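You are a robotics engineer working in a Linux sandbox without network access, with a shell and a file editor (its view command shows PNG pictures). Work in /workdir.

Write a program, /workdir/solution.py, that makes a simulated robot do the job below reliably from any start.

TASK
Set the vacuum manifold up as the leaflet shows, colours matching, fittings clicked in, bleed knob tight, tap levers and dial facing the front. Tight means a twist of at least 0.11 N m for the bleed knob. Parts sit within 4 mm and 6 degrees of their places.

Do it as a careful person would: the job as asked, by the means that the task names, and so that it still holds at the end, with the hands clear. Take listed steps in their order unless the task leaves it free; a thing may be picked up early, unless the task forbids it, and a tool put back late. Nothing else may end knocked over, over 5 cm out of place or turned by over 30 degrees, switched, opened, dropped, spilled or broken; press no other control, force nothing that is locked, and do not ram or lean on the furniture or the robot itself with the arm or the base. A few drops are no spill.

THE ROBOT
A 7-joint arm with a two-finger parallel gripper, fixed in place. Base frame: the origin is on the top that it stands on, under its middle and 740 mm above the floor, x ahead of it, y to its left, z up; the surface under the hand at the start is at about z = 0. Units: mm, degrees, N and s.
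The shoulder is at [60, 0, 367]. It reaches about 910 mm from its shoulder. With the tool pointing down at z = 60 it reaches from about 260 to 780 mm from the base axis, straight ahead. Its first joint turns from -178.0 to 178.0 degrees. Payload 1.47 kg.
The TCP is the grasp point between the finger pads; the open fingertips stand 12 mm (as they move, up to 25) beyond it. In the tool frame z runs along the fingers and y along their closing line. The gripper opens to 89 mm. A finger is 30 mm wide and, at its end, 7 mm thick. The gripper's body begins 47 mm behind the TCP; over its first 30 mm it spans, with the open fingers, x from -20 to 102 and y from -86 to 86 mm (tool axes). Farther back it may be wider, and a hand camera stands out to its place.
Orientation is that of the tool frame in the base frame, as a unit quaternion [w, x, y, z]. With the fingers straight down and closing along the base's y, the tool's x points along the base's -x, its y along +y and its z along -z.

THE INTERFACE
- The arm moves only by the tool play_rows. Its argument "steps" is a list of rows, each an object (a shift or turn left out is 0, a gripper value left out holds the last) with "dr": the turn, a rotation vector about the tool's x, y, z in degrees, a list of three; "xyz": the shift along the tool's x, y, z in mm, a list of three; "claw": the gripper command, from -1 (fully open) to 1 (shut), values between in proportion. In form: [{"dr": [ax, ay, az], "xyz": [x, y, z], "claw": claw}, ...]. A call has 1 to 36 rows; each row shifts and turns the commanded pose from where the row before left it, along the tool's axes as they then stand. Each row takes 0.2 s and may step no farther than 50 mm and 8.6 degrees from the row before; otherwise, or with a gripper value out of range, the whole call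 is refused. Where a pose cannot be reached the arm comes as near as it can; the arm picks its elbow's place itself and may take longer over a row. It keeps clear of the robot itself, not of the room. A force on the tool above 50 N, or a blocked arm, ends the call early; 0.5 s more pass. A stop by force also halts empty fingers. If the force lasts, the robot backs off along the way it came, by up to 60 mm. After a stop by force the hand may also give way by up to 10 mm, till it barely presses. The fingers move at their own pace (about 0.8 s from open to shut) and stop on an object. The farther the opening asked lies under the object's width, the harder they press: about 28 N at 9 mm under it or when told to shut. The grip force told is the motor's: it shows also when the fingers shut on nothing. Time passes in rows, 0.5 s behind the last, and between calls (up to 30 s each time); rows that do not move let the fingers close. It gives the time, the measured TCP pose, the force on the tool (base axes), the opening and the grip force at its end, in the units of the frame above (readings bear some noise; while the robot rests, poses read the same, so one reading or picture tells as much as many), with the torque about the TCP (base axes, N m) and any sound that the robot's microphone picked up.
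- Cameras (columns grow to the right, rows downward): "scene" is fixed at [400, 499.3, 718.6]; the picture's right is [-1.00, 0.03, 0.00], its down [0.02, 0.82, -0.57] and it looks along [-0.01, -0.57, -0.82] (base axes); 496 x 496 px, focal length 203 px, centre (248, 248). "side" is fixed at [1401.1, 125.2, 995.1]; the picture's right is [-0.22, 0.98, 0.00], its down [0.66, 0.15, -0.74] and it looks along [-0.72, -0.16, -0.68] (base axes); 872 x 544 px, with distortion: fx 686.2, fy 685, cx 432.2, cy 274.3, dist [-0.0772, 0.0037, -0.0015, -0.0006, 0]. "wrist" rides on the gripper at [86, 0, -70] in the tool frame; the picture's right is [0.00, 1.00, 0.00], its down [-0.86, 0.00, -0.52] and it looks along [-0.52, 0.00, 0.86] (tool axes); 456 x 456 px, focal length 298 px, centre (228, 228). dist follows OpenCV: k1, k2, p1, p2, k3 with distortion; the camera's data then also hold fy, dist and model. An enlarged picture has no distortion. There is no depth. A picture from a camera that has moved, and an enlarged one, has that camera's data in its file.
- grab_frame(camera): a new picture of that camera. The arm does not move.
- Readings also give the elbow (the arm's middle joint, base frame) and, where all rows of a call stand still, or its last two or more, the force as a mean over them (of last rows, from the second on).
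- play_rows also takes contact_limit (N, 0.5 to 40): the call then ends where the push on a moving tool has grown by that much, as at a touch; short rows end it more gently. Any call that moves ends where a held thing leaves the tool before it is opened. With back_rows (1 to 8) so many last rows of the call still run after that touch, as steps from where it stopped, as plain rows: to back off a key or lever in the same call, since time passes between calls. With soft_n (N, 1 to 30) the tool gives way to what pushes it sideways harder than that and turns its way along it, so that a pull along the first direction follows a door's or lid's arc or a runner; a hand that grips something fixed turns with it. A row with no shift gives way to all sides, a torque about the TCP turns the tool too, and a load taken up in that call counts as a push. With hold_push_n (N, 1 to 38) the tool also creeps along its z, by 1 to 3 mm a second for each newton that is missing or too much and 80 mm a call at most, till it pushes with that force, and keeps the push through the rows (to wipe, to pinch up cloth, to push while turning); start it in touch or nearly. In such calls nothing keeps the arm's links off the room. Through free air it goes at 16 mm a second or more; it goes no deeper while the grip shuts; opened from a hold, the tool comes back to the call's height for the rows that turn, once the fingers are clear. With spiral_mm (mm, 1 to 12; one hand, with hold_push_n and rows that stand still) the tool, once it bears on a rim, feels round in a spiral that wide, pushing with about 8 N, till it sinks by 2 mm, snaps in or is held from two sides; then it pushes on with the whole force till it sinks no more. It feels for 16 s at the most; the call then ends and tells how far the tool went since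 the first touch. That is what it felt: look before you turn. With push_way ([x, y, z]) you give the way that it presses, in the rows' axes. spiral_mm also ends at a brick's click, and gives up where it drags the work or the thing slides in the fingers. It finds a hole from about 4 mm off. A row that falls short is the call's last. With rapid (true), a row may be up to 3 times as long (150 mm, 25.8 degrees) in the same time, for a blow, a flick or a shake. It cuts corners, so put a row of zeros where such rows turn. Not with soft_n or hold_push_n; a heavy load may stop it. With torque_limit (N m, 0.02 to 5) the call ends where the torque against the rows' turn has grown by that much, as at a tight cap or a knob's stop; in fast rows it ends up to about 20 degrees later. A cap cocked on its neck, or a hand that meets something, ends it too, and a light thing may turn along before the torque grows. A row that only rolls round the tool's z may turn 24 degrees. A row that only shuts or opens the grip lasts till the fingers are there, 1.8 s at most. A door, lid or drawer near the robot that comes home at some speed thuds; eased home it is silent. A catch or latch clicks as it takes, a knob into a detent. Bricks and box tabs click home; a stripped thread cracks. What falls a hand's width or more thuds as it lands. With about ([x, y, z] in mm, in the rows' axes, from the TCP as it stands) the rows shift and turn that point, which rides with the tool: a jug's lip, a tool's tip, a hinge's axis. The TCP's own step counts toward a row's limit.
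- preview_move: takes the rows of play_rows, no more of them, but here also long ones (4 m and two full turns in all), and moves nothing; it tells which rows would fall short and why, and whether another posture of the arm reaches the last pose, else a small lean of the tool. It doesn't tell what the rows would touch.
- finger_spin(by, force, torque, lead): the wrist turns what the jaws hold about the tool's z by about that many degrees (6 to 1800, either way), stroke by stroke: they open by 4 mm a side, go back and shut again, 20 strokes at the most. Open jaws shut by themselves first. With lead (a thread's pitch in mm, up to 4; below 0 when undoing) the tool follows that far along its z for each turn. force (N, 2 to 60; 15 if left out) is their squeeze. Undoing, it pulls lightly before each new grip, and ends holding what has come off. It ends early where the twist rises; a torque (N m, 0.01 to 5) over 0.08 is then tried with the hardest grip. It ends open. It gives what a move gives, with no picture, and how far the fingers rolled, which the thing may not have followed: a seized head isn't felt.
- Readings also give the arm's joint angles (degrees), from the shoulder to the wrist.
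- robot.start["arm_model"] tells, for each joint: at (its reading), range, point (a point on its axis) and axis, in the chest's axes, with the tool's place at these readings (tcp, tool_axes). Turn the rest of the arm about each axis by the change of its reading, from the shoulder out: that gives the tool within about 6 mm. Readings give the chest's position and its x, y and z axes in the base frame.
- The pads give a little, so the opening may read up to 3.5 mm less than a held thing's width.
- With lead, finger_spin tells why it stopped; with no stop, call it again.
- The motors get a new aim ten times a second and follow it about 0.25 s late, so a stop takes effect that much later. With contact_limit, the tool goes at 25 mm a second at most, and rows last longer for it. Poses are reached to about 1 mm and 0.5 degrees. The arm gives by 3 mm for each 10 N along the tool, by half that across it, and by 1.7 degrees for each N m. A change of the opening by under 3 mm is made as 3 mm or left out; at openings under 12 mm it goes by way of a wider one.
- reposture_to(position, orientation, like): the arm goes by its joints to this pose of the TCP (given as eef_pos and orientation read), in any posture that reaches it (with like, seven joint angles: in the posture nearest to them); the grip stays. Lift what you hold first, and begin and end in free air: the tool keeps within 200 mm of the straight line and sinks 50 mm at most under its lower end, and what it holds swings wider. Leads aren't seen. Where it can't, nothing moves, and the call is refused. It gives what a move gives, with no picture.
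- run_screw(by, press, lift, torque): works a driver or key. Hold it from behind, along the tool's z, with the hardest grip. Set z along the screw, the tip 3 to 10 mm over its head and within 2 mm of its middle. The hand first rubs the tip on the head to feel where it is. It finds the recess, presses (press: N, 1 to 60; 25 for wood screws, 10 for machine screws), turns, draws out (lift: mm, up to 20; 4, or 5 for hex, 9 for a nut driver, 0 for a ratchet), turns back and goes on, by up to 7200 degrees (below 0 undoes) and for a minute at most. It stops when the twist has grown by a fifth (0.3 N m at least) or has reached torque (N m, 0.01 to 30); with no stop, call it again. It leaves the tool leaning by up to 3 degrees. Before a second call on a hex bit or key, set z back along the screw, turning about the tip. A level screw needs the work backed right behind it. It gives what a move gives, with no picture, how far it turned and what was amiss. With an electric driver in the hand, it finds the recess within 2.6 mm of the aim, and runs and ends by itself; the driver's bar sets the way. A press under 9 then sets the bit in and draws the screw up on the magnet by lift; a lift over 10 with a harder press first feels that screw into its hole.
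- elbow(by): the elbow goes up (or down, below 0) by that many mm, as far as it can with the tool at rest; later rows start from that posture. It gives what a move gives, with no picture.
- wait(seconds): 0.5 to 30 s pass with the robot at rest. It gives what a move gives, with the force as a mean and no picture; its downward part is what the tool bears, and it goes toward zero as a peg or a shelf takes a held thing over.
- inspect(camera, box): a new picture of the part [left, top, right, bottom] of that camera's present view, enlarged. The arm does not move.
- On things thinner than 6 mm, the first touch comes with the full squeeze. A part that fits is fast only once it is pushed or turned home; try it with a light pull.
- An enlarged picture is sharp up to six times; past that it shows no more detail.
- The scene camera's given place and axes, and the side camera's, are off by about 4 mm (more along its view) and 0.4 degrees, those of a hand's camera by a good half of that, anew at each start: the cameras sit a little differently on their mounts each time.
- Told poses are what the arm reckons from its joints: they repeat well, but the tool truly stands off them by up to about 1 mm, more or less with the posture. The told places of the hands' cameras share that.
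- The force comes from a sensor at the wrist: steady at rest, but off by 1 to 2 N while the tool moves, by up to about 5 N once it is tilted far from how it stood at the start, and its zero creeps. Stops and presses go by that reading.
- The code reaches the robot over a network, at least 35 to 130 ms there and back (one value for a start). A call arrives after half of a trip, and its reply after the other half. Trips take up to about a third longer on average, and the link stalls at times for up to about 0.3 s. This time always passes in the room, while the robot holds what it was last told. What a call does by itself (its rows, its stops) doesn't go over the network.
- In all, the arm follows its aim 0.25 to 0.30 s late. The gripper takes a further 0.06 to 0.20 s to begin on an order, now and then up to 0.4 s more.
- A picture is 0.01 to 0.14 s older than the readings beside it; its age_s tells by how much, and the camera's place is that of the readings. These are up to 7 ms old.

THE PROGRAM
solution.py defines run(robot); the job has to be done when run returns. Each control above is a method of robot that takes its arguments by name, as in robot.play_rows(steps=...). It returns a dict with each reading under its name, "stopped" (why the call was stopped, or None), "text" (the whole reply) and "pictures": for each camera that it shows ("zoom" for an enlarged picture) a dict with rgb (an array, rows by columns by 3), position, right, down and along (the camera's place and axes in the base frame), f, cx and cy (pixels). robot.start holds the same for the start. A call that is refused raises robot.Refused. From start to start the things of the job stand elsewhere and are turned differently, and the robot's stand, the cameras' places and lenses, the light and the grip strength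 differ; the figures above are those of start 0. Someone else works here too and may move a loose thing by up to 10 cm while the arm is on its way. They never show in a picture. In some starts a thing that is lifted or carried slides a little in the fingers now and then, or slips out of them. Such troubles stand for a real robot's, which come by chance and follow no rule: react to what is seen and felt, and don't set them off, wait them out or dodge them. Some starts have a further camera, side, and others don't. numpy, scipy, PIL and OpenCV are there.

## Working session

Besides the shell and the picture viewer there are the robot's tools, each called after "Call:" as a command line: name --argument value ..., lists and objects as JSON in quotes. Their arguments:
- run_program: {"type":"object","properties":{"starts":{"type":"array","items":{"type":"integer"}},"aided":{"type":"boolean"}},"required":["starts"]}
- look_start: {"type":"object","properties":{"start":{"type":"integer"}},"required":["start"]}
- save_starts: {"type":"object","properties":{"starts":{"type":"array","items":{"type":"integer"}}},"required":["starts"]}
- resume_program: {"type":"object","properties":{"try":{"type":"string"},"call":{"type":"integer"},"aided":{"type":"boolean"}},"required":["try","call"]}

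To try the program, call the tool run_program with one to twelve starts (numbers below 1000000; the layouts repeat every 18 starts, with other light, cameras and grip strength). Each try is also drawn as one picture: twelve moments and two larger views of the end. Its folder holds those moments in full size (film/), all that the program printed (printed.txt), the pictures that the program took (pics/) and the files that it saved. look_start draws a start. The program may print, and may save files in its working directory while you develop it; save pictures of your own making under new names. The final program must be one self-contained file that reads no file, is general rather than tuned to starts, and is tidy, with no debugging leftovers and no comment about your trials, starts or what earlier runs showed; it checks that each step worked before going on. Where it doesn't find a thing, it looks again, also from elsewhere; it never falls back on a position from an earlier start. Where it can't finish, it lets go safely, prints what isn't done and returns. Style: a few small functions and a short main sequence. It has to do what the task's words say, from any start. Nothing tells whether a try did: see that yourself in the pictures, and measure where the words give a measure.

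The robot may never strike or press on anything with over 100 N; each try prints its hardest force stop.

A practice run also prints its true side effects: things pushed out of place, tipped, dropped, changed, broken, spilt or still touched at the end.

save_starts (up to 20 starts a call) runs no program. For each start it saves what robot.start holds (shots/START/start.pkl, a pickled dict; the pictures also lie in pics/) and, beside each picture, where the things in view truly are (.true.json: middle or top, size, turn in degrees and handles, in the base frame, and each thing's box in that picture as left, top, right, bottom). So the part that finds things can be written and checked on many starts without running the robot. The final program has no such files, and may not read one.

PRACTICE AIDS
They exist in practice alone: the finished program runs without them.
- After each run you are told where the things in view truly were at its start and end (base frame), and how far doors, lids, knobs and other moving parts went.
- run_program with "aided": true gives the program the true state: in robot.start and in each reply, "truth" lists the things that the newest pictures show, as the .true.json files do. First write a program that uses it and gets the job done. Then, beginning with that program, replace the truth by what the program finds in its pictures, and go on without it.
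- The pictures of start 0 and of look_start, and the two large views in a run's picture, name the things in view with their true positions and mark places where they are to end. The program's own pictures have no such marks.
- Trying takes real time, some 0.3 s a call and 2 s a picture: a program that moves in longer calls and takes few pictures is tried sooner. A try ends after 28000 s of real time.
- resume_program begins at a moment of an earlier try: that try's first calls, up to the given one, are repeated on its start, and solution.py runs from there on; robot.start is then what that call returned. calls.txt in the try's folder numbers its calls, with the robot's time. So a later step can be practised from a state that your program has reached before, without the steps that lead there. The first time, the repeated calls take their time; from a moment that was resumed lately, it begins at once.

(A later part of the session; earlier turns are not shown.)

```bash
cd /workdir; cat dev/hooks.py dev/full.py dev/build.sh dev/state.sh dev/sub.py dev/tv.py dev/kview.py; ls runs | tail -20; du -sh runs; df -h . | tail -1
```

```text
import pickle, time
np.set_printoptions(precision=2, suppress=True, linewidth=200)
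def overlay(view,things,k=1):
    im=cv2.resize(np.clip(view.rgb,0,255).astype(np.uint8),None,fx=k,fy=k,interpolation=cv2.INTER_CUBIC)
    for t in things:
        if t is None or t.pose is None: continue
        for paint,o,_ in draw(t,view):
            if paint!='any': cv2.polylines(im,[np.int32(np.clip((o+.5)*k-.5,-9000,9000)*16)],True,(255,0,255),1,cv2.LINE_AA,4)
    return im
N=[0]
def show(name,view,things):
    N[0]+=1; cv2.imwrite(f'v{N[0]:03d}_{name}.jpg'.replace(' ','_'),overlay(view,things)[...,::-1])
def pack(v): return (np.clip(v.rgb,0,255).astype(np.uint8),v.f,v.centre+.5,v.tool,v.opening)
class Proxy:
    def __init__(s,r,n=0): s._r=r; s.n=n; s.start=r.start; s.Refused=r.Refused
    def __getattr__(s,k):
        f=getattr(s._r,k)
        def g(**a): s.n+=1; return f(**a)
        return g
def save(st,name):
    d=dict(taken_from=st.taken_from,bias=st.arm.bias,square=[t.square for t in st.things],poses=[t.pose for t in st.things],done=[t.done for t in st.things],lens=st.lens,tint=st.tint,n=st.arm.robot.n,model=st.arm.robot.start['arm_model'],f=st.focal,
           clutter=None if st.clutter is None else {k:np.packbits(v) for k,v in st.clutter.taken.items()},origin=getattr(st,'origin',None),
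           held=None if st.held is None else st.things.index(st.held),grasp=None if st.grasp is None else vars(st.grasp))
    open(f'state_{st.arm.robot.n:04d}_{name}.pkl'.replace(' ','_'),'wb').write(pickle.dumps(d))
def begin(robot):
    if 'STATE' not in globals(): return Station(Proxy(robot))
    import base64,gzip; d=pickle.loads(gzip.decompress(base64.b64decode(STATE))); p=Proxy(robot,d['n']); p.start=dict(robot.start,arm_model=d['model'],pictures={'wrist':{'f':d['f']}})
    st=Station(p); st.lens,st.tint=d['lens'],d['tint']
    for t,a,b in zip(st.things,d['poses'],d['done']): t.pose,t.done=a,b
    if d['held'] is not None: st.held,st.grasp=st.things[d['held']],Grasp(**d['grasp'])
    st.clutter=Clutter(st.manifold.pose); st.taken_from=d.get('taken_from'); st.arm.bias=d.get('bias',np.zeros(3)); st.arm.note(robot.start)
    for t,q in zip(st.things,d.get('square',[])): t.square=q
    for k,v in (d.get('clutter') or {}).items(): t=st.clutter.taken[k]; t[:]=np.unpackbits(v)[:t.size].reshape(t.shape)
    return st
def extra(text):
    return ' | '.join(l for l in text.split('\n') if l.split(':')[0] not in('eef_pos','orientation','contact_force','moment','grip_width','grasp_force','joint angles','elbow','chest position','chest axes','joints allow a turn about the tool\'s z of'))
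def showpts(name,view,pts,things=()):
    im=overlay(view,things)
    for P in pts:
        for u,v in view.project(P).round().astype(int):
            if 0<=u<im.shape[1] and 0<=v<im.shape[0]: im[v,u]=(255,255,0) if P[0,2]<20 else (255,0,0)
    N[0]+=1; cv2.imwrite(f'v{N[0]:03d}_{name}.jpg'.replace(' ','_'),im[...,::-1])


def left(st,place): return (inv(st.manifold.pose)[:3,:3]@(st.arm.pose@inv(st.grasp.tool)-place)[:3,3])
def brief(t):
    t=extra(t)
    for a,b in (("the force on the tool changed by as much as was asked; the commanded pose now lies on the row's line, as far along as the tool got",'touch'),('; the commanded pose is now the measured one',''),('it sank and bears again, or is held from two sides','sank'),('the tool went since the first touch','went'),('stopped in row','row')): t=t.replace(a,b)
    return ' | '.join(x for x in t.split(' | ') if not x.startswith(('t:','mean force')))
def note(st,place,tag): print('   ',tag,'' if place is None else left(st,place).round(1),'F',st.arm.force,'w',st.arm.width,brief(st.arm.text)[:200])
SCORES={}
def note_score(part,score): SCORES[str(part)]=score
def note_plan(st,part,g,place,direct): print(f'{part} #{st.arm.robot.n}','direct' if direct else 'DETOUR','slants %.0f %.0f'%(slant(part.pose@g.tool),slant(place@g.tool)),'w',g.width,g.wide,'lik %.2f'%SCORES.get(str(part),0),'at',apply(inv(st.manifold.pose),part.middle()).round())
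def note_grasp(st,view,part,found):
    T=view.tool; print('    held %.2f'%edge_support(part,view,.25),'' if found is part else 'SLID %s %.2f'%(np.r_[T[:3,:3].T@(found.pose-part.pose)[:3,3],untwist(inv(T)@found.pose@inv(part.pose)@T)[4]][[0,2,3]].round(1),edge_support(found,view,.25)))
    show(f'{part} held',view,[found]); keep('held',st,part,[view])
def note_seen(st,part,found,views):
    print('    seen',untwist(inv(seat(st,part))@found.pose).round(1),'lik %.2f'%likeness_in(found,views),len(views))
    for v in views: show(f'{part} seen',v,[found])
    keep('seen',st,found,views)
def keep(tag,st,part,views):
    pickle.dump(dict(kind=part.kind,colour=part.colour,pose=part.pose,lens=st.lens,tint=st.tint,views=[pack(v) for v in views],poses=[t.pose for t in st.things]),open(f'k{st.arm.robot.n:04d}_{tag}_{part}.pkl'.replace(' ','_'),'wb'))
def note_host(st,base,found,views):
    print('  host',base,untwist(inv(base.pose)@found.pose)[[0,1,5]].round(1),'lik %.2f'%likeness_in(found,views),len(views)); keep('host',st,base,views)
def note_hover(st,found,view):
    print('    hover lik %.2f shown %.2f'%(likeness_in(found,[view]),view.shows(found.cloud()).mean())); show(f'{found} hover',view,[found]); keep('hover',st,found,[view])
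def note_press(arm,rest,sent,gone): print('      .',(arm.force-rest).round(1),gone.round(1),'eased' if sent is None else sent.round(1),'SNAP' if arm.clicked() else '',arm.stopped or '')
def note_pushed(st,height,lean): print('    pushed to %.1f'%height,'lean',lean.round(1),'SNAP' if st.arm.clicked() else 'SILENT')
def note_state(st,name): save(st,name)
def note_stock(st,views):
    keep('stock',st,st.manifold,views); print('stock missing',[str(p) for p in st.parts if p.pose is None],'lens',untwist(inv(CAMERA)@st.lens))
def run(robot):
    import traceback
    st=begin(robot); t0=time.time(); out=[]; setbacks=[]
    global back_off
    plain=back_off
    def back_off(s): setbacks.append(s.arm.robot.n); print('  (setback at #%d)'%s.arm.robot.n); plain(s)
    try:
        if st.manifold.pose is None: persist(st,Station.take_stock,tries=3)
        for part in st.parts:
            if not part.done and (host(st,part) is st.manifold or host(st,part).done) and str(part) not in globals().get('SKIP',()):
                save(st,str(part))
                if not persist(st,advance,part,tries=9): print('FAILED',part); out.append(str(part)); part.done=False
                if str(part)==globals().get('STOP') or len(out)>1: break
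                if time.time()-t0>2700: out.append('TIME after '+str(part)); break
    except Exception: traceback.print_exc(file=__import__('sys').stdout); out.append('CRASH')
    plain(st); print('\n'*40+f'calls {st.arm.robot.n} real {time.time()-t0:.0f} cpu {time.process_time():.0f} setbacks {len(setbacks)} failed',out)
#!/bin/bash
# usage: build.sh [extra dev files...]
cd /workdir; python3 - "$@" <<'P'
import sys,glob
fs=sorted(glob.glob('src/*.py'))+sys.argv[1:]
open('solution.py','w').write('\n\n\n'.join(open(f).read().strip('\n') for f in fs)+'\n')
P
python3 -c "import ast;ast.parse(open('/workdir/solution.py').read())" && wc -l solution.py
#!/bin/bash
# state.sh file.pkl -> /tmp/state.py
echo "STATE='$(gzip -c $1 | base64 -w0)'" > /tmp/state.py; echo $1
def sub(f,a,b,n=1):
    f='/workdir/src/'+f if '/' not in f else f
    s=open(f).read(); assert a in s,(f,a); open(f,'w').write(s.replace(a,b,n))
import sys,pickle,glob,json,time
for f in sorted(glob.glob('/workdir/src/*.py')): exec(compile(open(f).read(),f,'exec'))
exec(open('/workdir/dev/hooks.py').read())
sys.path.insert(0,'/workdir/dev')
from mont import mont
TRUTH=json.load(open('/workdir/dev/truth.json'))
def mk(tiles,tint,lens=CAMERA,opening=88.8):
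    p=tiles[0]; tool=frame(np.stack([p['right'],p['down'],p['along']],1),p['position'])@inv(CAMERA)
    t=[levelled(q['rgb'],tint) for q in tiles]
    rgb=t[0] if len(t)==1 else np.concatenate([np.concatenate(t[:2],1),np.concatenate(t[2:],1)])
    return View(rgb,p['f'],(p['cx'],p['cy']),tool,lens,opening,tint)
def unpack(p,lens,tint): return View(p[0].astype(np.float32),p[1],p[2],p[3],lens,p[4],tint)
NAMES={'carrier':'vial carrier','lid':'manifold lid','nipple':'brass hose nipple','gauge':'small dial gauge'}
def truth_err(s,t):
    n=NAMES.get(t.kind,str(t)); T=TRUTH[str(int(s)%18)]
    if n not in T: return None
    return t.middle()-T[n]['centre']
class FakeRobot:
    def __init__(s,n): s.start=pickle.load(open(f'/workdir/shots/{int(n)%18}/start.pkl','rb'))
def pic(run,name,lens=CAMERA,tint=np.array([-.11,-.08]),opening=88):
    from PIL import Image
    d=json.load(open(f'/workdir/runs/{run}/pics/{name}.json')); d['rgb']=np.array(Image.open(f'/workdir/runs/{run}/pics/{name}.png').convert('RGB'))
    return mk([d],tint,lens,opening)
def state(run,pat):
    d=pickle.load(open(sorted(glob.glob(f'/workdir/runs/{run}/state_*{pat}*.pkl'))[0],'rb')); s=Station(FakeRobot(run.split('start')[1])); s.lens,s.tint=d['lens'],d['tint']
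    for t,a,b in zip(s.things,d['poses'],d['done']): t.pose,t.done=a,b
    if d['held'] is not None: s.held,s.grasp=s.things[d['held']],Grasp(**d['grasp'])
    s.n=d['n']; return s
def rectify(view,T,xr,yr,k=8,grid=5):
    "picture on the x-y plane of frame T"
    xs=np.arange(xr[0],xr[1],1/k);ys=np.arange(yr[1],yr[0],-1/k)
    P=apply(T,np.stack(np.meshgrid(xs,ys,0),-1)[:,:,0]); uv=np.float32(view.project(P))
    im=cv2.remap(np.uint8(np.clip(view.rgb,0,255)),uv[...,0],uv[...,1],cv2.INTER_CUBIC); ov=im.copy()
    for x in range(int(np.ceil(xr[0]/grid))*grid,int(xr[1])+1,grid): u=int(round((x-xr[0])*k)); cv2.line(ov,(u,0),(u,im.shape[0]),(255,0,255),1)
    for y in range(int(np.ceil(yr[0]/grid))*grid,int(yr[1])+1,grid): v=int(round((yr[1]-y)*k)); cv2.line(ov,(0,v),(im.shape[1],v),(255,0,255),1)
    im=cv2.addWeighted(im,.65,ov,.35,0)
    for x in range(int(np.ceil(xr[0]/grid/2))*grid*2,int(xr[1])+1,2*grid): cv2.putText(im,str(x),(int((x-xr[0])*k)+2,im.shape[0]-4),0,.4,(255,0,255),1)
    for y in range(int(np.ceil(yr[0]/grid/2))*grid*2,int(yr[1])+1,2*grid): cv2.putText(im,str(y),(2,int((yr[1]-y)*k)-2),0,.4,(255,0,255),1)
    return im
def fullstate(run,pat,k=0):
    f=sorted(glob.glob(f'/workdir/runs/{run}/state_*{pat}*.pkl'))[k]; d=pickle.load(open(f,'rb')); s=state(run,f.split('state_')[1][:-4]); s.clutter=Clutter(s.manifold.pose)
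    for k,v in (d.get('clutter') or {}).items(): t=s.clutter.taken[k]; t[:]=np.unpackbits(v)[:t.size].reshape(t.shape)
    return s
def clutmap(s,k=1):
    im=np.zeros((330,500,3),np.uint8)
    for i,l in enumerate(s.clutter.taken): im[...,i]=255*s.clutter.taken[l]
    for t in s.known():
        q=np.round((apply(inv(s.manifold.pose),t.cloud())[:,:2]+(440,380))/2).astype(int); q=q[(q>=0).all(1)&(q<(500,330)).all(1)]; im[q[:,1],q[:,0]]=np.maximum(im[q[:,1],q[:,0]],70)
    return cv2.resize(im[::-1],None,fx=k,fy=k,interpolation=cv2.INTER_NEAREST)
exec(open('/workdir/dev/tv.py').read())
def K(f):
    d=pickle.load(open(f,'rb')); vs=[unpack(p,d['lens'],d['tint']) for p in d['views']]; return d,vs,Thing(d['kind'],d['colour'],d['pose'])
if __name__=='__main__':
    ims=[]
    for f in sys.argv[2:]:
        d,vs,t=K(f)
        for v in vs:
            im=overlay(v,[t]); im=cv2.resize(im,(456,456),interpolation=cv2.INTER_AREA); cv2.putText(im,f.split('start')[1][:-4],(30,12),0,.45,(255,255,0),1); ims.append(im)
    mont(ims,'/tmp/m.png',int(sys.argv[1]),None if int(sys.argv[1])<4 else 380)
029_start15
029_start17
029_start9
032_start9
033_start10
034_start10
035_start10
036_start0
037_start1
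037_start11
037_start12
037_start13
037_start16
037_start2
037_start3
037_start4
037_start5
037_start6
037_start7
037_start8
2.3G	runs
/dev/vda        252G  4.1G   78G   5% /
```

```bash
cd /workdir; for s in 3 5; do echo == $s; grep -v '^ *\. \|^$' runs/037_start$s/printed.txt | cut -c1-170 | head -90; done
```

```text
== 3
stock missing ['carrier'] lens [ 0.16  0.28 -2.19 -0.06 -0.17  0.02]
  host manifold [ 0.1 -0.2 -0.1] lik 0.88 2
    seen [ 2.2 -2.1  0.4 -0.   0.  -0.1] lik 0.10 2
Trying again: the carrier is nowhere to be seen.
  (setback at #148)
  host manifold [-0.3  0.1  0. ] lik 0.91 2
    seen [ 1.7 -2.3 -3.1  0.  -0.1 -0.2] lik 0.11 2
Trying again: the carrier is nowhere to be seen.
  (setback at #229)
  host manifold [0.  0.1 0. ] lik 0.91 2
    seen [ 2.2 -2.5 -1.2  0.  -0.  -0.2] lik 0.10 2
Trying again: the carrier is nowhere to be seen.
  (setback at #310)
  host manifold [ 0.  -0.1  0. ] lik 0.91 2
    seen [ 3.1 -2.3 -2.  -0.  -0.  -0.1] lik 0.11 2
Trying again: the carrier is nowhere to be seen.
  (setback at #391)
  host manifold [-0.1 -0.1  0. ] lik 0.91 2
    seen [ 2.1 -2.2 -1.7 -0.  -0.1 -0.1] lik 0.10 2
Trying again: the carrier is nowhere to be seen.
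  (setback at #472)
  host manifold [-0.   0.1 -0. ] lik 0.91 2
    seen [ 2.2 -2.  -1.3 -0.  -0.  -0. ] lik 0.11 2
Trying again: the carrier is nowhere to be seen.
  (setback at #553)
  host manifold [0.1 0.1 0. ] lik 0.91 2
    seen [ 2.4 -2.3 -0.1 -0.   0.  -0.2] lik 0.10 2
Trying again: the carrier is nowhere to be seen.
  (setback at #634)
  host manifold [-0.2 -0.2 -0. ] lik 0.91 2
    seen [ 2.3 -2.2 -1.  -0.  -0.  -0.2] lik 0.11 2
Trying again: the carrier is nowhere to be seen.
  (setback at #715)
  host manifold [ 0.2  0.1 -0. ] lik 0.91 2
    seen [ 2.  -2.1 -1.  -0.  -0.  -0.1] lik 0.11 2
Trying again: the carrier is nowhere to be seen.
  (setback at #796)
FAILED carrier
  host manifold [-0.2  0.1 -0. ] lik 0.92 2
lid #813 direct slants 0 0 w 58 72 lik 0.93 at [-208.   -2.   32.]
    hover lik 0.95 shown 0.95
    held 0.79 
    down [ 1.   0.3 -0.1] F [-0.5 -0.2 -2.3] w 57.9 row 9: touch
    seen [ 0.7  0.2 -0.4 -0.  -0.1 -0.1] lik 0.95 2
  host manifold [-0.2 -0.   0. ] lik 0.77 2
knob #857 direct slants 38 16 w 27.6 41.6 lik 0.68 at [  44. -154.   11.]
    hover lik 0.72 shown 1.00
    held 0.16 SLID [ -4.3  -1.7 -20.1] 0.82
    held 0.79 
    down [-10.3  -0.7   9. ] F [-0.3 -0.3  0. ] w 27.3 row 4: touch
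    down [-0.6 -0.   8.7] F [-0.5 -0.6  0.5] w 27.3 row 3: touch
    down [0.5 0.4 8.5] F [-0.7 -0.5  0.7] w 27.3 row 4: touch
    held 0.78 
    down [ 0.5 -1.4  9. ] F [-0.7 -0.6  0.6] w 27.3 row 4: touch
    down [2.  2.2 9.6] F [ 1.   1.3 -1.2] w 27.3 row 4: touch
    down [-2.2  1.3 10.1] F [-0.6 -0.5  0.6] w 27.3 row 3: touch
    down [ 2.2 -0.9  9.9] F [-0.6 -0.1  0.5] w 27.3 row 3: touch
    held 0.26 SLID [-3.6 -1.3  0.8] 0.86
    held 0.85 
    down [-0.   0.1  8.9] F [-1.  -3.   0.5] w 27.3 row 4: touch
    down [-0.3  0.7  8.4] F [-2.7 -1.7  0.9] w 27.3 row 2: touch
    seen [ 0.6  1.8  6.9  0.5 -1.6 -0. ] lik 0.88 2
    tight after 47  F [-0.5 -0.5  0.2] w 41.7 fingers rolled: 20.0 | strokes: 2 | stopped: the twist at the wrist rose to the torque asked for
    seen [ 0.2  0.3  0.8 -2.8 -0.5 -0. ] lik 0.70 2
  host manifold [-0.3  1.   0.1] lik 0.78 2
nipple #1085 direct slants 52 38 w 9 23 lik 0.89 at [ 212. -244.    8.]
    hover lik 0.94 shown 1.00
    held 0.61 SLID [-0.6  2.2  0.9] 0.79
    down [ 1.1 -0.2 11.6] F [-0.5 -0.5  0.5] w 9.3 row 4: touch
    down [-1.1  1.   1. ] F [-1.6  0.   1.1] w 9.3 row 8: touch
    seen [-0.1 -0.   0.8  0.4  0.5  0. ] lik 0.80 2
    pushed to 0.5 lean [ 0. -0.  0.] SNAP
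    seen [-0.1  0.1 -0.6  0.2  0.1 -0. ] lik 0.79 2
  host manifold [-0.2 -0.   0. ] lik 0.62 2
gauge #1172 direct slants 38 52 w 40 54 lik 0.83 at [   4. -212.   11.]
    hover lik 0.72 shown 1.00
    held 0.85 
    down [-0.7 -0.5  1.6] F [-0.2 -0.9  0.9] w 39.9 row 7: touch
    seen [   0.8    1.1    1.1    2.3    1.3 -134.9] lik 0.68 2
    turned [-0.9  0.4 -0.2] F [ 0.5 -2.2  0. ] w 21.9 
    seen [ -3.6   1.7   1.9   1.2   5.5 -34.6] lik 0.82 2
    turned [0.2 0.5 0.2] F [ 0.2 -0.2  2.7] w 21.9 
    seen [ 1.  -1.   1.5 -0.6 -1.2  0.2] lik 0.78 2
    pushed to 0.4 lean [-0.  0.  0.] SNAP
    seen [ 1.  -0.9  0.3 -0.6 -1.1  0. ] lik 0.77 2
  host lid [ 0.4 -0.7 -0.3] lik 0.97 2
red tap #1293 direct slants 0 0 w 22 36 lik 0.85 at [245.  23.  27.]
    hover lik 0.88 shown 1.00
    held 0.62 
    down [-0.8  0.   7.5] F [-0.5 -0.2  0.3] w 21.9 row 4: touch
== 5
stock missing [] lens [-1.17 -0.73 -0.79  0.03 -0.02 -0.43]
  host manifold [-0.2 -0.1  0. ] lik 0.91 2
carrier #87 direct slants 8 8 w 16 30 lik 0.84 at [-291. -130.   38.]
    hover lik 0.84 shown 1.00
    held 0.73 
    down [1.4 0.5 0.1] F [-0.3 -0.2  0.5] w 14.1 row 11: touch
    seen [ 0.5 -0.1 -0.4 -0.   0.1 -0.1] lik 0.90 2
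  host carrier [ 0.3 -0.  -0. ] lik 0.88 2
red vial #134 DETOUR slants 30 30 w 18.6 32.6 lik 0.86 at [373. -78.  30.]
    hover lik 0.88 shown 1.00
    held 0.82 
  host carrier [-0.2 -0.1  0. ] lik 0.91 2
red vial #171 direct slants 0 0 w 18.6 32.6 lik 0.86 at [ 119. -175.   30.]
    hover lik 0.98 shown 1.00
    held 0.90 
    down [0.3 0.  0.3] F [ 0.5 -0.6  0.4] w 18.5 row 10: touch
  host carrier [ 1.   0.4 -0. ] lik 0.81 2
yellow vial #212 direct slants 0 0 w 18.6 32.6 lik 0.94 at [183.  82.  30.]
    hover lik 0.99 shown 1.00
    held 0.89 
    down [ 0.2 -0.2  0.2] F [0.  0.2 0.5] w 18.1 row 10: touch
  host carrier [0.1 0.1 0. ] lik 0.81 2
green vial #249 direct slants 0 0 w 18.6 32.6 lik 0.89 at [ 287. -235.   30.]
    hover lik 0.89 shown 1.00
    held 0.89 
    down [ 0.6  0.4 -0.1] F [0.2 0.  0.7] w 18.1 row 10: touch
  host carrier [0.1 0.2 0.1] lik 0.82 2
blue vial #286 direct slants 0 0 w 18.6 32.6 lik 0.92 at [ 1. 65. 30.]
    hover lik 0.92 shown 1.00
    held 0.86 
    down [0.4 0.4 0.3] F [0.  0.3 1. ] w 17.8 row 11: touch
  host manifold [ 0.1  0.2 -0. ] lik 0.76 2
lid #323 direct slants 0 0 w 58 72 lik 0.92 at [-214.  -28.   32.]
    hover lik 0.96 shown 0.95
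    held 0.90 
    down [-0.4  0.1  0.2] F [ 0.4  0.2 -2.2] w 58.1 row 9: touch
    seen [-0.6 -0.1 -0.2 -0.   0.   0.2] lik 0.97 2
  host manifold [-0.  -0.4  0.1] lik 0.78 2
knob #365 direct slants 0 0 w 27.6 41.6 lik 0.67 at [  58. -115.   14.]
    hover lik 0.40 shown 1.00
    held 0.35 SLID [ 1.6 -4.9  6. ] 0.52
Trying again: the knob has slid too far in the fingers.
  (setback at #386)
    held 0.46 
  host manifold [-0.1  0.2 -0. ] lik 0.79 2
knob #420 direct slants 0 0 w 27.6 41.6 lik 0.68 at [  61. -115.   14.]
    hover lik 0.39 shown 1.00
Trying again: the knob has moved.
  (setback at #429)
  host manifold [-0.  -0.1 -0. ] lik 0.78 2
knob #449 direct slants 0 0 w 27.6 41.6 lik 0.67 at [  61. -115.   14.]
    hover lik 0.39 shown 1.00
Trying again: the knob has moved.
  (setback at #458)
  host manifold [ 0.1 -0.1 -0. ] lik 0.77 2
knob #478 direct slants 17 39 w 27.6 41.6 lik 0.76 at [  55. -119.   11.]
    hover lik 0.70 shown 1.00
    held 0.74 
    down [-11.6  -0.1   7.6] F [ 0.2 -0.5  0.9] w 27.4 row 4: touch
    down [0.1 1.7 9.4] F [1.8 0.5 0.2] w 27.4 row 3: touch
    down [-0.5 -0.3  9.7] F [-0.2  0.   1.3] w 27.4 row 4: touch
    held 0.82 
    down [ 0.1 -0.9 10.1] F [-2.2  2.   2.1] w 27.4 row 3: touch
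    down [ 1.3  0.1 10.8] F [-0.4  0.   0.4] w 27.4 row 3: touch
    down [-1.5 -1.  11.1] F [-0.7  0.1  1. ] w 27.4 row 3: touch
    down [ 0.8 -0.6 12.4] F [-1.5  0.4  0.6] w 27.4 row 2: touch
    held 0.30 SLID [-0.2  2.9  2.3] 0.83
    held 0.84 
    down [-1.  -0.  10.2] F [ 0.  -2.4 -2.3] w 27.4 row 3: touch
Trying again: the hand was held up (stopped in row 1: the force on the tool changed by as much as was asked; the commanded pose now lies on the row's line, as far along a
  (setback at #550)
    held 0.60 SLID [-2.7  1.7 -2.2] 0.83
  host manifold [-0.7 -0.4 -0.3] lik 0.78 2
knob #579 direct slants 0 0 w 27.6 41.6 lik 0.66 at [  54. -115.   14.]
    hover lik 0.39 shown 1.00
Trying again: the knob has moved.
  (setback at #588)
  host manifold [ 0.   0.2 -0. ] lik 0.80 2
knob #608 direct slants 0 0 w 27.6 41.6 lik 0.67 at [  54. -115.   14.]
    hover lik 0.38 shown 1.00
Trying again: the knob has moved.
  (setback at #617)
  host manifold [ 0.1 -0.1 -0. ] lik 0.80 2
knob #637 direct slants 0 0 w 27.6 41.6 lik 0.66 at [  54. -115.   14.]
    hover lik 0.39 shown 1.00
Trying again: the knob has moved.
  (setback at #646)
  host manifold [0.  0.1 0. ] lik 0.80 2
knob #666 direct slants 0 0 w 27.6 41.6 lik 0.67 at [  54. -115.   14.]
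    hover lik 0.40 shown 1.00
```

```bash
cd /workdir; for s in 3 5 6 8 13; do tail -1 runs/037_start$s/printed.txt; tail -1 runs/037_start$s/calls.txt | cut -c1-200; cut -d' ' -f1-6 runs/037_start$s/calls.txt | grep -o 'inspect\|play_rows\|reposture_to\|wait\|finger_spin' | sort | uniq -c | tr '\n' ' '; echo; done; head -5 runs/037_start13/calls.txt | cut -c1-200; for s in 6 13; do echo == $s; grep -v '^ *\. \|^$' runs/037_start$s/printed.txt | cut -c1-150 | head -120; done
```

```text
calls 1437 real 2705 cpu 209 setbacks 9 failed ['carrier', 'TIME after yellow tap']
1437 2050.9 s play_rows
     48 finger_spin     498 inspect     297 play_rows     390 reposture_to     204 wait 
calls 1197 real 2730 cpu 261 setbacks 9 failed ['knob', 'TIME after red tap']
1197 2017.1 s play_rows
     10 finger_spin     188 inspect     425 play_rows     410 reposture_to     164 wait 
calls 1176 real 2789 cpu 203 setbacks 10 failed ['nipple', 'TIME after gauge']
1176 2110.3 s play_rows
     48 finger_spin     173 inspect     534 play_rows     284 reposture_to     137 wait 
calls 1224 real 2864 cpu 261 setbacks 7 failed ['green tap', 'TIME after green tap']
1220 2256.3 s play_rows
     48 finger_spin     196 inspect     426 play_rows     384 reposture_to     166 wait 
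calls 1190 real 2822 cpu 217 setbacks 1 failed ['TIME after green tap']
1188 2128.9 s play_rows
     48 finger_spin     169 inspect     493 play_rows     339 reposture_to     139 wait 
1 0.8 s play_rows
2 2.4 s reposture_to
3 3.9 s reposture_to
4 5.5 s reposture_to
5 6.5 s wait
== 6
stock missing [] lens [-1.89 -1.04  5.57  0.14 -0.1   0.03]
  host manifold [-0.1 -0.   0. ] lik 0.91 2
carrier #111 direct slants 0 0 w 16 30 lik 0.82 at [-290.   -9.   38.]
    hover lik 0.85 shown 1.00
    held 0.82 
    down [ 0.2  0.4 -0.2] F [-0.3 -0.1 -0.1] w 13.7 row 11: touch
    seen [-0.   0.7 -0.3  0.   0.1 -0. ] lik 0.89 2
  host carrier [ 0.2 -0.2 -0. ] lik 0.84 2
red vial #159 direct slants 0 0 w 18.6 32.6 lik 0.86 at [214.  97.  30.]
    hover lik 0.98 shown 1.00
    held 0.90 
    down [ 0.3  0.3 23.8] F [-0.7 -0.8  0.4] w 18.5 row 4: touch
    down [-0.8  0.  23.7] F [-0.3 -0.4  0. ] w 18.5 row 5: touch
    held 0.93 
    down [ 1.4 -0.1 26.1] F [-0.4 -0.2 -0.1] w 18.5 row 4: touch
    down [ 0.4  1.  25.4] F [-0.3 -0.4 -0.6] w 18.5 row 4: touch
    down [-0.  -1.8 22.7] F [ 0.   0.  -0.4] w 18.5 row 5: touch
    down [ 2.   0.7 26.7] F [-0.3  0.3 -0.4] w 18.5 row 3: touch
    held 0.82 SLID [-1.3 -0.5 -1.6] 0.96
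    down [-2.2  2.1 28.2] F [-0.5  0.1  0.6] w 18.5 row 3: touch
    down [ 1.1 -2.4 23.6] F [-0.2 -0.6 -0.3] w 18.5 row 5: touch
    down [ 1.3  2.5 28.2] F [-0.2 -0.2  0.1] w 18.5 row 3: touch
    down [-1.4 -0.9 26.3] F [-0.4 -0.1 -0.2] w 18.5 row 4: touch
    held 0.93 
    down [ 3.1  0.6 27.5] F [ 0.1 -0.1  0.5] w 18.5 row 4: touch
    down [-1.4  2.8 27.4] F [ 0.  -0.4  0.1] w 18.5 row 3: touch
    down [-0.6 -2.8 23. ] F [ 0.1  0.1 -0.4] w 18.5 row 5: touch
Trying again: the red vial does not go in.
  (setback at #285)
    held 0.92 
  host carrier [-1.2 -2.9  0. ] lik 0.70 2
red vial #319 direct slants 0 0 w 18.6 32.6 lik 0.88 at [213.  97.  30.]
    hover lik 0.98 shown 1.00
    held 0.80 
    down [ 0.9  0.  -0.5] F [-0.6 -0.3 -0.1] w 18.0 row 10: touch
  host carrier [ 0.8 -0.  -0. ] lik 0.69 2
yellow vial #354 DETOUR slants 38 38 w 18.6 32.6 lik 0.94 at [448. -77.  30.]
    hover lik 0.98 shown 1.00
    held 0.76 
  host carrier [ 0.1 -0.2  0.1] lik 0.68 2
yellow vial #393 direct slants 0 0 w 18.6 32.6 lik 0.92 at [ 301. -281.   30.]
    hover lik 0.98 shown 1.00
    held 0.92 
    down [ 0.5  0.9 23.4] F [ 0.2  0.  -0.5] w 18.5 row 4: touch
    down [-0.4  0.5 -0.4] F [-0.1 -0.4  0.1] w 18.5 row 11: touch
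  host carrier [-0.4  1.2 -0.1] lik 0.74 2
green vial #442 direct slants 0 0 w 18.6 32.6 lik 0.91 at [150.  89.  30.]
    hover lik 0.98 shown 1.00
    held 0.86 
    down [ 0.4  0.9 24. ] F [-0.4 -0.2  0.3] w 18.0 row 5: touch
    down [-1.1 -0.3 23.8] F [-0.1 -0.4 -0.4] w 18.0 row 5: touch
    held 0.86 
    down [ 1.7 -1.4 23.9] F [-0.2 -0.2  0.7] w 18.0 row 4: touch
    down [ 0.3  0.7 26. ] F [-0.6  0.  -0.3] w 18.0 row 4: touch
    down [-0.6 -1.7 23.2] F [-0.2 -0.4 -0.3] w 18.0 row 5: touch
    down [ 1.7  0.3 22.9] F [-0.2  0.3  0. ] w 18.0 row 5: touch
    held 0.61 
    down [-1.3  1.4 23.3] F [-0.3 -0.2  1.1] w 18.0 row 5: touch
    down [ 0.5 -2.3 23.3] F [0.2 0.1 0.6] w 17.5 row 5: touch
    down [ 1.2  2.  27.3] F [-0.6  0.1  0.4] w 17.5 row 3: touch
    down [-1.5 -0.6 22.6] F [-0.1 -0.3  0.1] w 17.5 row 5: touch
    held 0.39 
    down [ 3.1 -1.4 -1. ] F [-0.5  0.3  1. ] w 17.5 row 10: touch
  host carrier [ 2.7 -0.9  0. ] lik 0.66 2
blue vial #575 direct slants 0 0 w 18.6 32.6 lik 0.92 at [ 146. -159.   30.]
    hover lik 0.98 shown 1.00
    held 0.86 
    down [ 0.6 -0.3 26. ] F [0.1 0.  0.2] w 18.5 row 4: touch
    down [-1.1  0.  26. ] F [0.  0.2 0. ] w 18.5 row 4: touch
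    held 0.87 
    down [ 0.4 -1.  27. ] F [ 0.3  0.2 -0.2] w 18.5 row 3: touch
    down [-0.7  1.6 26.6] F [ 0.3  0.2 -0.2] w 18.5 row 4: touch
    down [-1.1 -1.  26.3] F [ 0.5  0.2 -0.3] w 18.5 row 4: touch
    down [ 2.5  0.6 27.7] F [-0.2  0.   0.8] w 18.5 row 3: touch
    held 0.81 
    down [-2.4  0.2 25.6] F [ 0.2 -0.1  0.3] w 18.5 row 4: touch
    down [ 2.  -1.8 27.7] F [0.2 0.1 0.6] w 18.5 row 4: touch
    down [ 1.5  2.7 27.6] F [0.  0.3 0.7] w 18.5 row 4: touch
    down [-2.1 -0.3 -0.6] F [0.1 0.4 0.7] w 18.5 row 10: touch
  host manifold [-0.1  0.1 -0. ] lik 0.75 2
lid #688 direct slants 0 0 w 58 72 lik 0.94 at [-195.   12.   32.]
    hover lik 0.96 shown 1.00
    held 0.85 
    down [ 0.1  0.2 -0.1] F [-0.1 -0.1 -1.7] w 58.1 row 9: touch
    seen [ 0.   0.4 -0.   0.   0.   0. ] lik 0.97 2
  host manifold [ 0.3 -0.2  0. ] lik 0.78 2
knob #731 direct slants 0 0 w 27.6 41.6 lik 0.86 at [ 124. -117.   14.]
    hover lik 0.71 shown 1.00
    held 0.50 
    down [-11.8  -0.4   6.8] F [ 0.5 -0.1  0.4] w 26.9 row 5: touch
    down [0.2 0.  6.6] F [0.  0.6 0.4] w 26.9 row 4: touch
    down [0.6 0.1 7.1] F [ 1.2 -0.2  0.9] w 27.1 row 3: touch
    seen [ 0.4  0.3  7.6 -0.8  0.8  0. ] lik 0.89 2
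    tight after 47  F [0.3 0.  0.3] w 42.0 fingers rolled: 21.0 | strokes: 2 | stopped: the twist at the wrist rose to the torque asked for
    seen [ 0.5 -0.6  0.6 -1.5 -0.2  0. ] lik 0.73 2
  host manifold [0.6 0.1 0.1] lik 0.77 2
nipple #900 direct slants 52 38 w 9 23 lik 0.90 at [  93. -277.    8.]
Trying again: there is no clear way to go.
  (setback at #901)
  host manifold [ 0. -0. -0.] lik 0.77 2
nipple #919 direct slants 52 38 w 9 23 lik 0.90 at [  93. -277.    8.]
Trying again: there is no clear way to go.
  (setback at #920)
  host manifold [ 0.1 -0.   0. ] lik 0.77 2
nipple #938 direct slants 52 38 w 9 23 lik 0.90 at [  93. -277.    8.]
Trying again: there is no clear way to go.
  (setback at #939)
  host manifold [-0.1  0.2 -0. ] lik 0.78 2
nipple #957 direct slants 52 38 w 9 23 lik 0.90 at [  93. -277.    8.]
Trying again: there is no clear way to go.
  (setback at #958)
  host manifold [ 0.  -0.2  0. ] lik 0.77 2
nipple #976 direct slants 52 38 w 9 23 lik 0.89 at [  93. -277.    8.]
Trying again: there is no clear way to go.
  (setback at #977)
  host manifold [-0.2  0.1 -0. ] lik 0.77 2
nipple #995 direct slants 52 38 w 9 23 lik 0.90 at [  94. -277.    8.]
Trying again: there is no clear way to go.
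  (setback at #996)
  host manifold [ 0.2 -0.  -0. ] lik 0.77 2
== 13
stock missing [] lens [-1.    0.41  4.7  -0.07 -0.08 -0.06]
  host manifold [ 0.1 -0.1 -0. ] lik 0.92 2
carrier #96 direct slants 15 15 w 16 30 lik 0.75 at [-297.  -35.   38.]
    hover lik 0.78 shown 1.00
    held 0.27 SLID [ 1.9  2.8 -0.5] 0.88
    held 0.86 
    down [ 0.7  0.4 -0.7] F [ 0.  -0.7  0.2] w 14.0 row 11: touch
    seen [ 0.4 -0.  -0.5  0.  -0.  -0.1] lik 0.81 2
  host carrier [0.2 0.1 0. ] lik 0.75 2
red vial #147 direct slants 0 0 w 18.6 32.6 lik 0.85 at [-119.   67.   30.]
    hover lik 0.97 shown 1.00
    held 0.90 
    down [-0.5  0.8 -0. ] F [-0.5  0.   0.2] w 18.4 row 10: touch
  host carrier [0.  0.4 0.1] lik 0.80 2
yellow vial #187 direct slants 0 0 w 18.6 32.6 lik 0.91 at [375. -28.  30.]
    hover lik 0.97 shown 1.00
    held 0.69 
    down [ 0.4  0.8 24.1] F [-0.4 -0.2 -0.2] w 18.0 row 5: touch
    down [-0.1 -0.2  0.4] F [0.  0.  0.1] w 18.0 row 10: touch
  host carrier [-0.1 -0.9  0.3] lik 0.77 2
green vial #233 direct slants 15 15 w 18.6 32.6 lik 0.88 at [438.  -4.  30.]
    hover lik 0.96 shown 1.00
    held 0.31 
    down [ 0.2 -0.1 24.1] F [-0.3  0.  -0.1] w 18.4 row 4: touch
    down [-1.3 -0.4 24.2] F [-0.5 -0.3  0. ] w 18.4 row 4: touch
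    held 0.33 
    down [ 0.9 -0.2 26.5] F [-0.2 -0.5 -0.3] w 18.4 row 4: touch
    down [-1.2  1.7 28.1] F [-0.7 -0.7 -0.5] w 18.4 row 3: touch
    down [-0.8 -1.9 24.3] F [-0.1  0.1 -0.1] w 18.4 row 4: touch
    down [ 1.7  0.1 26.2] F [-0.8 -0.5  0.1] w 18.4 row 4: touch
    held 0.28 
    down [-1.9  2.  27.5] F [-0.3 -0.6 -0.9] w 18.4 row 4: touch
    down [ 1.  -1.6 23.8] F [-0.4 -0.6  0. ] w 18.4 row 4: touch
    down [ 1.5  2.6 28.1] F [-0.2 -0.4 -0.1] w 18.4 row 3: touch
    down [-3.   0.1 26.7] F [-0.2 -0.7 -1. ] w 18.4 row 4: touch
    held 0.31 
    down [ 3.2 -1.2 27.9] F [-0.2 -0.2 -0.2] w 18.4 row 3: touch
    down [-2.1  3.3 27.9] F [-0.2  0.   0. ] w 18.4 row 3: touch
    down [-1.4 -3.3 25.9] F [-0.3 -0.3 -0.8] w 18.0 row 4: touch
Trying again: the green vial does not go in.
  (setback at #349)
    held 0.37 
  host carrier [-1.5 -0.9 -0.9] lik 0.75 2
green vial #381 direct slants 15 15 w 18.6 32.6 lik 0.88 at [438.  -5.  30.]
    hover lik 0.97 shown 1.00
    held 0.52 
    down [ 0.5 -0.4 24.4] F [-0.1  0.4 -0.3] w 18.4 row 4: touch
    down [-0.4 -0.6  0.4] F [-0.2 -0.2 -0.2] w 18.0 row 10: touch
  host carrier [ 0.7 -1.4  0.6] lik 0.62 2
blue vial #426 direct slants 0 0 w 18.6 32.6 lik 0.86 at [103.  99.  30.]
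    hover lik 0.98 shown 1.00
    held 0.76 
    down [ 0.8  1.1 23.6] F [-0.2 -0.3 -1. ] w 18.4 row 4: touch
    down [-0.8 -0.1 24. ] F [-0.2  0.1 -1. ] w 18.4 row 4: touch
    held 0.73 
    down [ 1.8  0.1 27.2] F [-0.1 -0.2 -0.9] w 18.4 row 4: touch
    down [ 0.4  1.6 23.8] F [-0.1 -0.3 -0.1] w 18.4 row 4: touch
    down [-1.1 -0.4 23.5] F [ 1.5  0.4 -0.4] w 18.4 row 5: touch
    down [ 2.6  1.3 27.5] F [-0.3  0.3 -0.4] w 18.4 row 3: touch
    held 0.67 
    down [-1.2  1.  -0.5] F [-0.1 -0.1 -0.8] w 18.4 row 10: touch
  host manifold [ 0.1  0.2 -0. ] lik 0.73 2
lid #515 direct slants 0 0 w 58 72 lik 0.93 at [-205.  -10.   32.]
    hover lik 0.96 shown 0.94
    held 0.85 
    down [ 0.6 -0.5  0.4] F [ 0.1  0.1 -3. ] w 58.0 row 9: touch
    seen [ 0.7 -0.3 -0.7 -0.  -0.1  0.2] lik 0.96 2
  host manifold [-0.2 -0.1  0. ] lik 0.76 2
knob #560 direct slants 0 0 w 27.6 41.6 lik 0.85 at [  -3. -159.   25.]
    hover lik 0.69 shown 1.00
    held 0.50 SLID [-2.2  1.  -0.9] 0.86
    held 0.78 
    down [-11.2  -0.2   6.5] F [ 0.1  0.2 -0.2] w 27.2 row 5: touch
    down [-0.   0.1  6.3] F [-0.1  0.3 -0.6] w 27.2 row 4: touch
    down [ 0.4 -0.4  6.7] F [ 0.  -1.  -0.1] w 27.2 row 3: touch
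    seen [ 1.2 -0.7  7.3 -2.3 -0.3 -0. ] lik 0.84 2
    tight after 47  F [-0.1  0.4 -0.2] w 42.0 fingers rolled: 11.0 | strokes: 2 | stopped: the twist at the wrist rose to the torque asked for
    seen [ 0.6 -1.4  0.4 -1.3 -0.6  0. ] lik 0.72 2
  host manifold [ 0.8 -0.8 -0.1] lik 0.76 2
nipple #733 direct slants 46 45 w 9 17 lik 0.90 at [ 122. -129.    8.]
    hover lik 0.73 shown 0.40
    held 0.51 SLID [-0.4  1.  -0.3] 0.78
    down [-0.5  0.4  1. ] F [-0.4  0.3  0.7] w 9.6 row 7: touch
    seen [-0.7  0.6  0.7  0.8  0.9 -0. ] lik 0.83 2
    pushed to 0.8 lean [ 0. -0.  0.] SNAP
    seen [-1.5  0.8 -0.2  1.2  1.7  0. ] lik 0.80 2
  host manifold [-0.2  0.1  0. ] lik 0.62 2
gauge #817 DETOUR slants 0 0 w 40 54 lik 0.82 at [28. 96. 11.]
    hover lik 0.79 shown 1.00
    held 0.67 
  host manifold [0.2 0.2 0. ] lik 0.61 2
gauge #857 direct slants 52 38 w 40 54 lik 0.85 at [ 196. -280.   11.]
    hover lik 0.81 shown 1.00
    held 0.67 
    down [-0.5 -0.2  1. ] F [-0.3  0.3  0. ] w 39.6 row 7: touch
    seen [   0.2    0.7    1.2    1.     0.9 -135.1] lik 0.69 2
    turned [-0.8 -0.5 -0.1] F [-3.2  4.   5.1] w 22.0 
    seen [ -3.5   0.8   2.1   1.1   4.8 -34.4] lik 0.83 2
    turned [-0.2 -0.1 -0.2] F [0.4 2.8 0. ] w 22.0 
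    seen [-1.4 -1.   1.5 -0.3  1.7 -0.2] lik 0.79 2
    pushed to 0.4 lean [ 0. -0.  0.] SNAP
    seen [-1.5 -1.2  0.2 -0.6  1.9 -0. ] lik 0.79 2
  host lid [-0.8  0.1 -0.4] lik 0.98 2
red tap #974 direct slants 0 0 w 22 36 lik 0.83 at [241.  58.  27.]
    hover lik 0.85 shown 1.00
    held 0.68 
    down [ 0.5 -0.1  1.5] F [-0.3  0.2  0.4] w 22.4 row 6: touch
    seen [-0.2  0.2  2.  -0.5 -0.1  1.7] lik 0.79 2
    pushed to 1.1 lean [0. 0. 0.] SNAP
    seen [ 0.4 -0.3  0.9 -0.8 -1.   1.6] lik 0.84 2
  host lid [-0.1  0.1  0. ] lik 0.93 2
yellow tap #1048 direct slants 0 0 w 22 36 lik 0.85 at [243.   6.  27.]
    hover lik 0.89 shown 1.00
    held 0.75 
    down [-0.2 -0.1  1. ] F [-0.4  0.3  0.6] w 22.0 row 6: touch
    seen [ 0.4 -0.1  1.7 -0.7  0.   0.9] lik 0.83 2
    pushed to 0.9 lean [0. 0. 0.] SNAP
    seen [ 0.7 -0.2  1.1 -0.6 -1.7  1.1] lik 0.86 2
  host lid [0.5 0.  0. ] lik 0.94 2
green tap #1123 direct slants 0 0 w 22 36 lik 0.85 at [245. -46.  27.]
```

```bash
cd /workdir; sed -n 8,75p runs/037_start6/printed.txt | cut -c1-130; ls runs/037_start6 | head -60
```

```text
  host carrier [ 0.2 -0.2 -0. ] lik 0.84 2
red vial #159 direct slants 0 0 w 18.6 32.6 lik 0.86 at [214.  97.  30.]
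    hover lik 0.98 shown 1.00
    held 0.90 
    down [ 0.3  0.3 23.8] F [-0.7 -0.8  0.4] w 18.5 row 4: touch
      . [0.4 0.2 3.2] [-0.2 -0.1 -0.1] [-1.1 -0.  -2.2]  
      . [-1.5  0.   8. ] [-0.2 -0.1 -0.1] [-1.8  0.2 -4.4]  
      . [0.1 0.8 0.1] [-0.4  0.1  0. ] eased  
    down [-0.8  0.  23.7] F [-0.3 -0.4  0. ] w 18.5 row 5: touch
      . [0.1 0.  4. ] [-0.1  0.  -0.1] [-1.1 -0.  -2.2]  
      . [-0.6 -1.   7.9] [-0.1  0.1 -0.1] [-2.  -0.1 -4.4]  
      . [-0.2  0.1  0.5] [-0.5  0.5 -0.1] eased  
    held 0.93 
    down [ 1.4 -0.1 26.1] F [-0.4 -0.2 -0.1] w 18.5 row 4: touch
      . [-0.7  1.   3.7] [-0.1 -0.2 -0.1] [-1.1 -0.  -2.2]  
      . [ 0.2 -0.4  3.2] [-1.3  0.2 -2.7] [-2.5  0.8 -4.4]  
      . [-0.2  0.6  6. ] [-1.4  0.1 -2.7] [-2.2  0.3 -6.6]  
      . [ 0.3  0.2 -0.1] [-1.3 -0.1 -2.7] eased  
    down [ 0.4  1.  25.4] F [-0.3 -0.4 -0.6] w 18.5 row 4: touch
      . [-0.1  0.3  0. ] [-1.1  0.2 -2. ] [-1.1 -0.  -2.2]  
      . [-0.1  0.3  0.3] [-1.  0. -4.] [-1.2 -0.1 -4.4]  
      . [-0.1  0.4  0.2] [-1.3  0.2 -6.3] [-1.3  0.1 -6.6]  
      . [0.1 0.1 0.1] [-1.1  0.1 -8.2] [-1.2  0.1 -8.8]  
      . [0.3 0.1 0.5] [ -1.3   0.  -10.1] [ -1.1   0.  -11. ]  
      . [-0.1  0.   0.2] [ -1.    0.2 -11.9] [ -0.7   0.1 -13.2]  
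      . [-0.1  0.4  0.2] [ -1.1   0.  -14.7] [ -0.9  -0.2 -15.4]  
      . [-0.1  0.3  0. ] [ -1.1   0.  -14.5] eased  
    down [-0.  -1.8 22.7] F [ 0.   0.  -0.4] w 18.5 row 5: touch
      . [ 0.2 -1.   4. ] [ 0.1 -0.1  0. ] [-1.1 -0.  -2.2]  
      . [ 0.2 -0.2  7.5] [-0.1 -0.1  0. ] [-2.2 -0.5 -4.4]  
      . [-0.7 -0.5  1. ] [-1.  0.  0.] eased  
    down [ 2.   0.7 26.7] F [-0.3  0.3 -0.4] w 18.5 row 3: touch
      . [-0.6 -0.3  0.1] [-0.7 -0.8 -2. ] [-1.1 -0.  -2.2]  
      . [ 0.1 -0.4 -0.3] [-1.7  0.1 -4.3] [-1.9  0.6 -4.4]  
      . [ 0.  -0.7  0.2] [-1.8  0.1 -6.5] [-1.2  0.2 -6.6]  
      . [-0.3 -0.7  0.2] [-0.9 -0.8 -9. ] [-0.5 -0.3 -8.8]  
      . [ 0.  -0.7  0.1] [ -0.4  -0.8 -10.9] [ -0.9   0.  -11. ]  
      . [ 0.  -0.5  0.1] [ -1.4   0.  -13.1] [ -1.6   0.4 -13.2]  
      . [-0.1 -0.7  0.1] [ -1.4   0.  -13.1] eased  
    held 0.82 SLID [-1.3 -0.5 -1.6] 0.96
    down [-2.2  2.1 28.2] F [-0.5  0.1  0.6] w 18.5 row 3: touch
      . [0.2 0.  2.5] [-0.5 -0.1 -0.1] [-1.1 -0.  -2.2]  
      . [-1.4 -0.1  7.4] [-0.4 -0.1 -0.1] [-1.6  0.  -4.4]  
      . [-0.1 -0.3 -0.4] [-0.9  0.2 -0.1] eased  
    down [ 1.1 -2.4 23.6] F [-0.2 -0.6 -0.3] w 18.5 row 5: touch
      . [0.4 0.4 0.1] [-1.1  0.2 -1.7] [-1.1 -0.  -2.2]  
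      . [-0.4  0.9  0. ] [-1.   0.1 -3.7] [-0.9  0.  -4.4]  
      . [ 0.   0.3 -0.4] [-1.1  0.1 -6.5] [-1.2  0.4 -6.6]  
      . [-0.2  0.5 -0.1] [-1.   0.1 -8.8] [-1.2  0.5 -8.8]  
      . [ 0.4  0.5 -0.2] [ -1.9   0.9 -10.9] [ -1.4   0.7 -11. ]  
      . [-0.4  0.4 -0.4] [ -0.9  -0.2 -12.8] [ -0.5   0.1 -13.2]  
      . [-0.4  0.1 -0.5] [ -1.   -0.1 -12.8] eased  
    down [ 1.3  2.5 28.2] F [-0.2 -0.2  0.1] w 18.5 row 3: touch
      . [0.4 0.1 3.2] [-0.4  0.   0. ] [-1.1 -0.  -2.2]  
      . [-1.   0.   7.7] [-0.3  0.  -0.1] [-1.6  0.  -4.4]  
      . [0.  0.  0.5] [-1.2 -0.2 -0.1] eased  
    down [-1.4 -0.9 26.3] F [-0.4 -0.1 -0.2] w 18.5 row 4: touch
      . [ 1.4 -1.6  0. ] [-1.1  0.  -1.5] [-1.1 -0.  -2.2]  
      . [ 0.4 -1.6  2.8] [-0.9 -0.4 -2.7] [-0.3 -1.  -4.4]  
      . [-1.6  0.5  9.6] [-0.5 -0.7 -2.8] [-0.2 -1.6 -6.6]  
      . [0.9 0.  0.5] [-0.8 -0.6 -2.7] eased  
    held 0.93 
    down [ 3.1  0.6 27.5] F [ 0.1 -0.1  0.5] w 18.5 row 4: touch
      . [-0.1  0.   2.9] [-0.3  0.   0. ] [-1.1 -0.  -2.2]  
      . [-1.7  0.2  7.9] [-0.2  0.  -0.1] [-2.  -0.  -4.4]  
      . [-0.5  0.3  0.1] [-1.1  0.   0.1] eased  
    down [-1.4  2.8 27.4] F [ 0.  -0.4  0.1] w 18.5 row 3: touch
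      . [-1.2  1.2  3.9] [ 0.  -0.1 -0.1] [-1.1 -0.  -2.2]  
calls.txt
film
film.png
k0097_stock_manifold.pkl
k0104_host_manifold.pkl
k0119_hover_carrier.pkl
k0129_held_carrier.pkl
k0142_seen_carrier.pkl
k0149_host_carrier.pkl
k0165_hover_red_vial.pkl
k0174_held_red_vial.pkl
k0191_held_red_vial.pkl
k0230_held_red_vial.pkl
k0264_held_red_vial.pkl
k0292_held_red_vial.pkl
k0309_host_carrier.pkl
k0325_hover_red_vial.pkl
k0334_held_red_vial.pkl
k0347_host_carrier.pkl
k0360_hover_yellow_vial.pkl
k0369_held_yellow_vial.pkl
k0383_host_carrier.pkl
k0400_hover_yellow_vial.pkl
k0409_held_yellow_vial.pkl
k0434_host_carrier.pkl
k0448_hover_green_vial.pkl
k0457_held_green_vial.pkl
k0478_held_green_vial.pkl
k0520_held_green_vial.pkl
k0553_held_green_vial.pkl
k0566_host_carrier.pkl
k0582_hover_blue_vial.pkl
k0592_held_blue_vial.pkl
k0617_held_blue_vial.pkl
k0648_held_blue_vial.pkl
k0680_host_manifold.pkl
k0693_hover_lid.pkl
k0702_held_lid.pkl
k0714_seen_lid.pkl
k0721_host_manifold.pkl
k0739_hover_knob.pkl
k0749_held_knob.pkl
k0774_seen_knob.pkl
k0884_seen_knob.pkl
k0892_host_manifold.pkl
k0911_host_manifold.pkl
k0930_host_manifold.pkl
k0949_host_manifold.pkl
k0968_host_manifold.pkl
k0987_host_manifold.pkl
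k1006_host_manifold.pkl
k1025_host_manifold.pkl
k1043_host_manifold.pkl
k1063_host_manifold.pkl
k1078_hover_gauge.pkl
k1088_held_gauge.pkl
k1108_seen_gauge.pkl
k1131_seen_gauge.pkl
k1151_seen_gauge.pkl
k1174_seen_gauge.pkl
```

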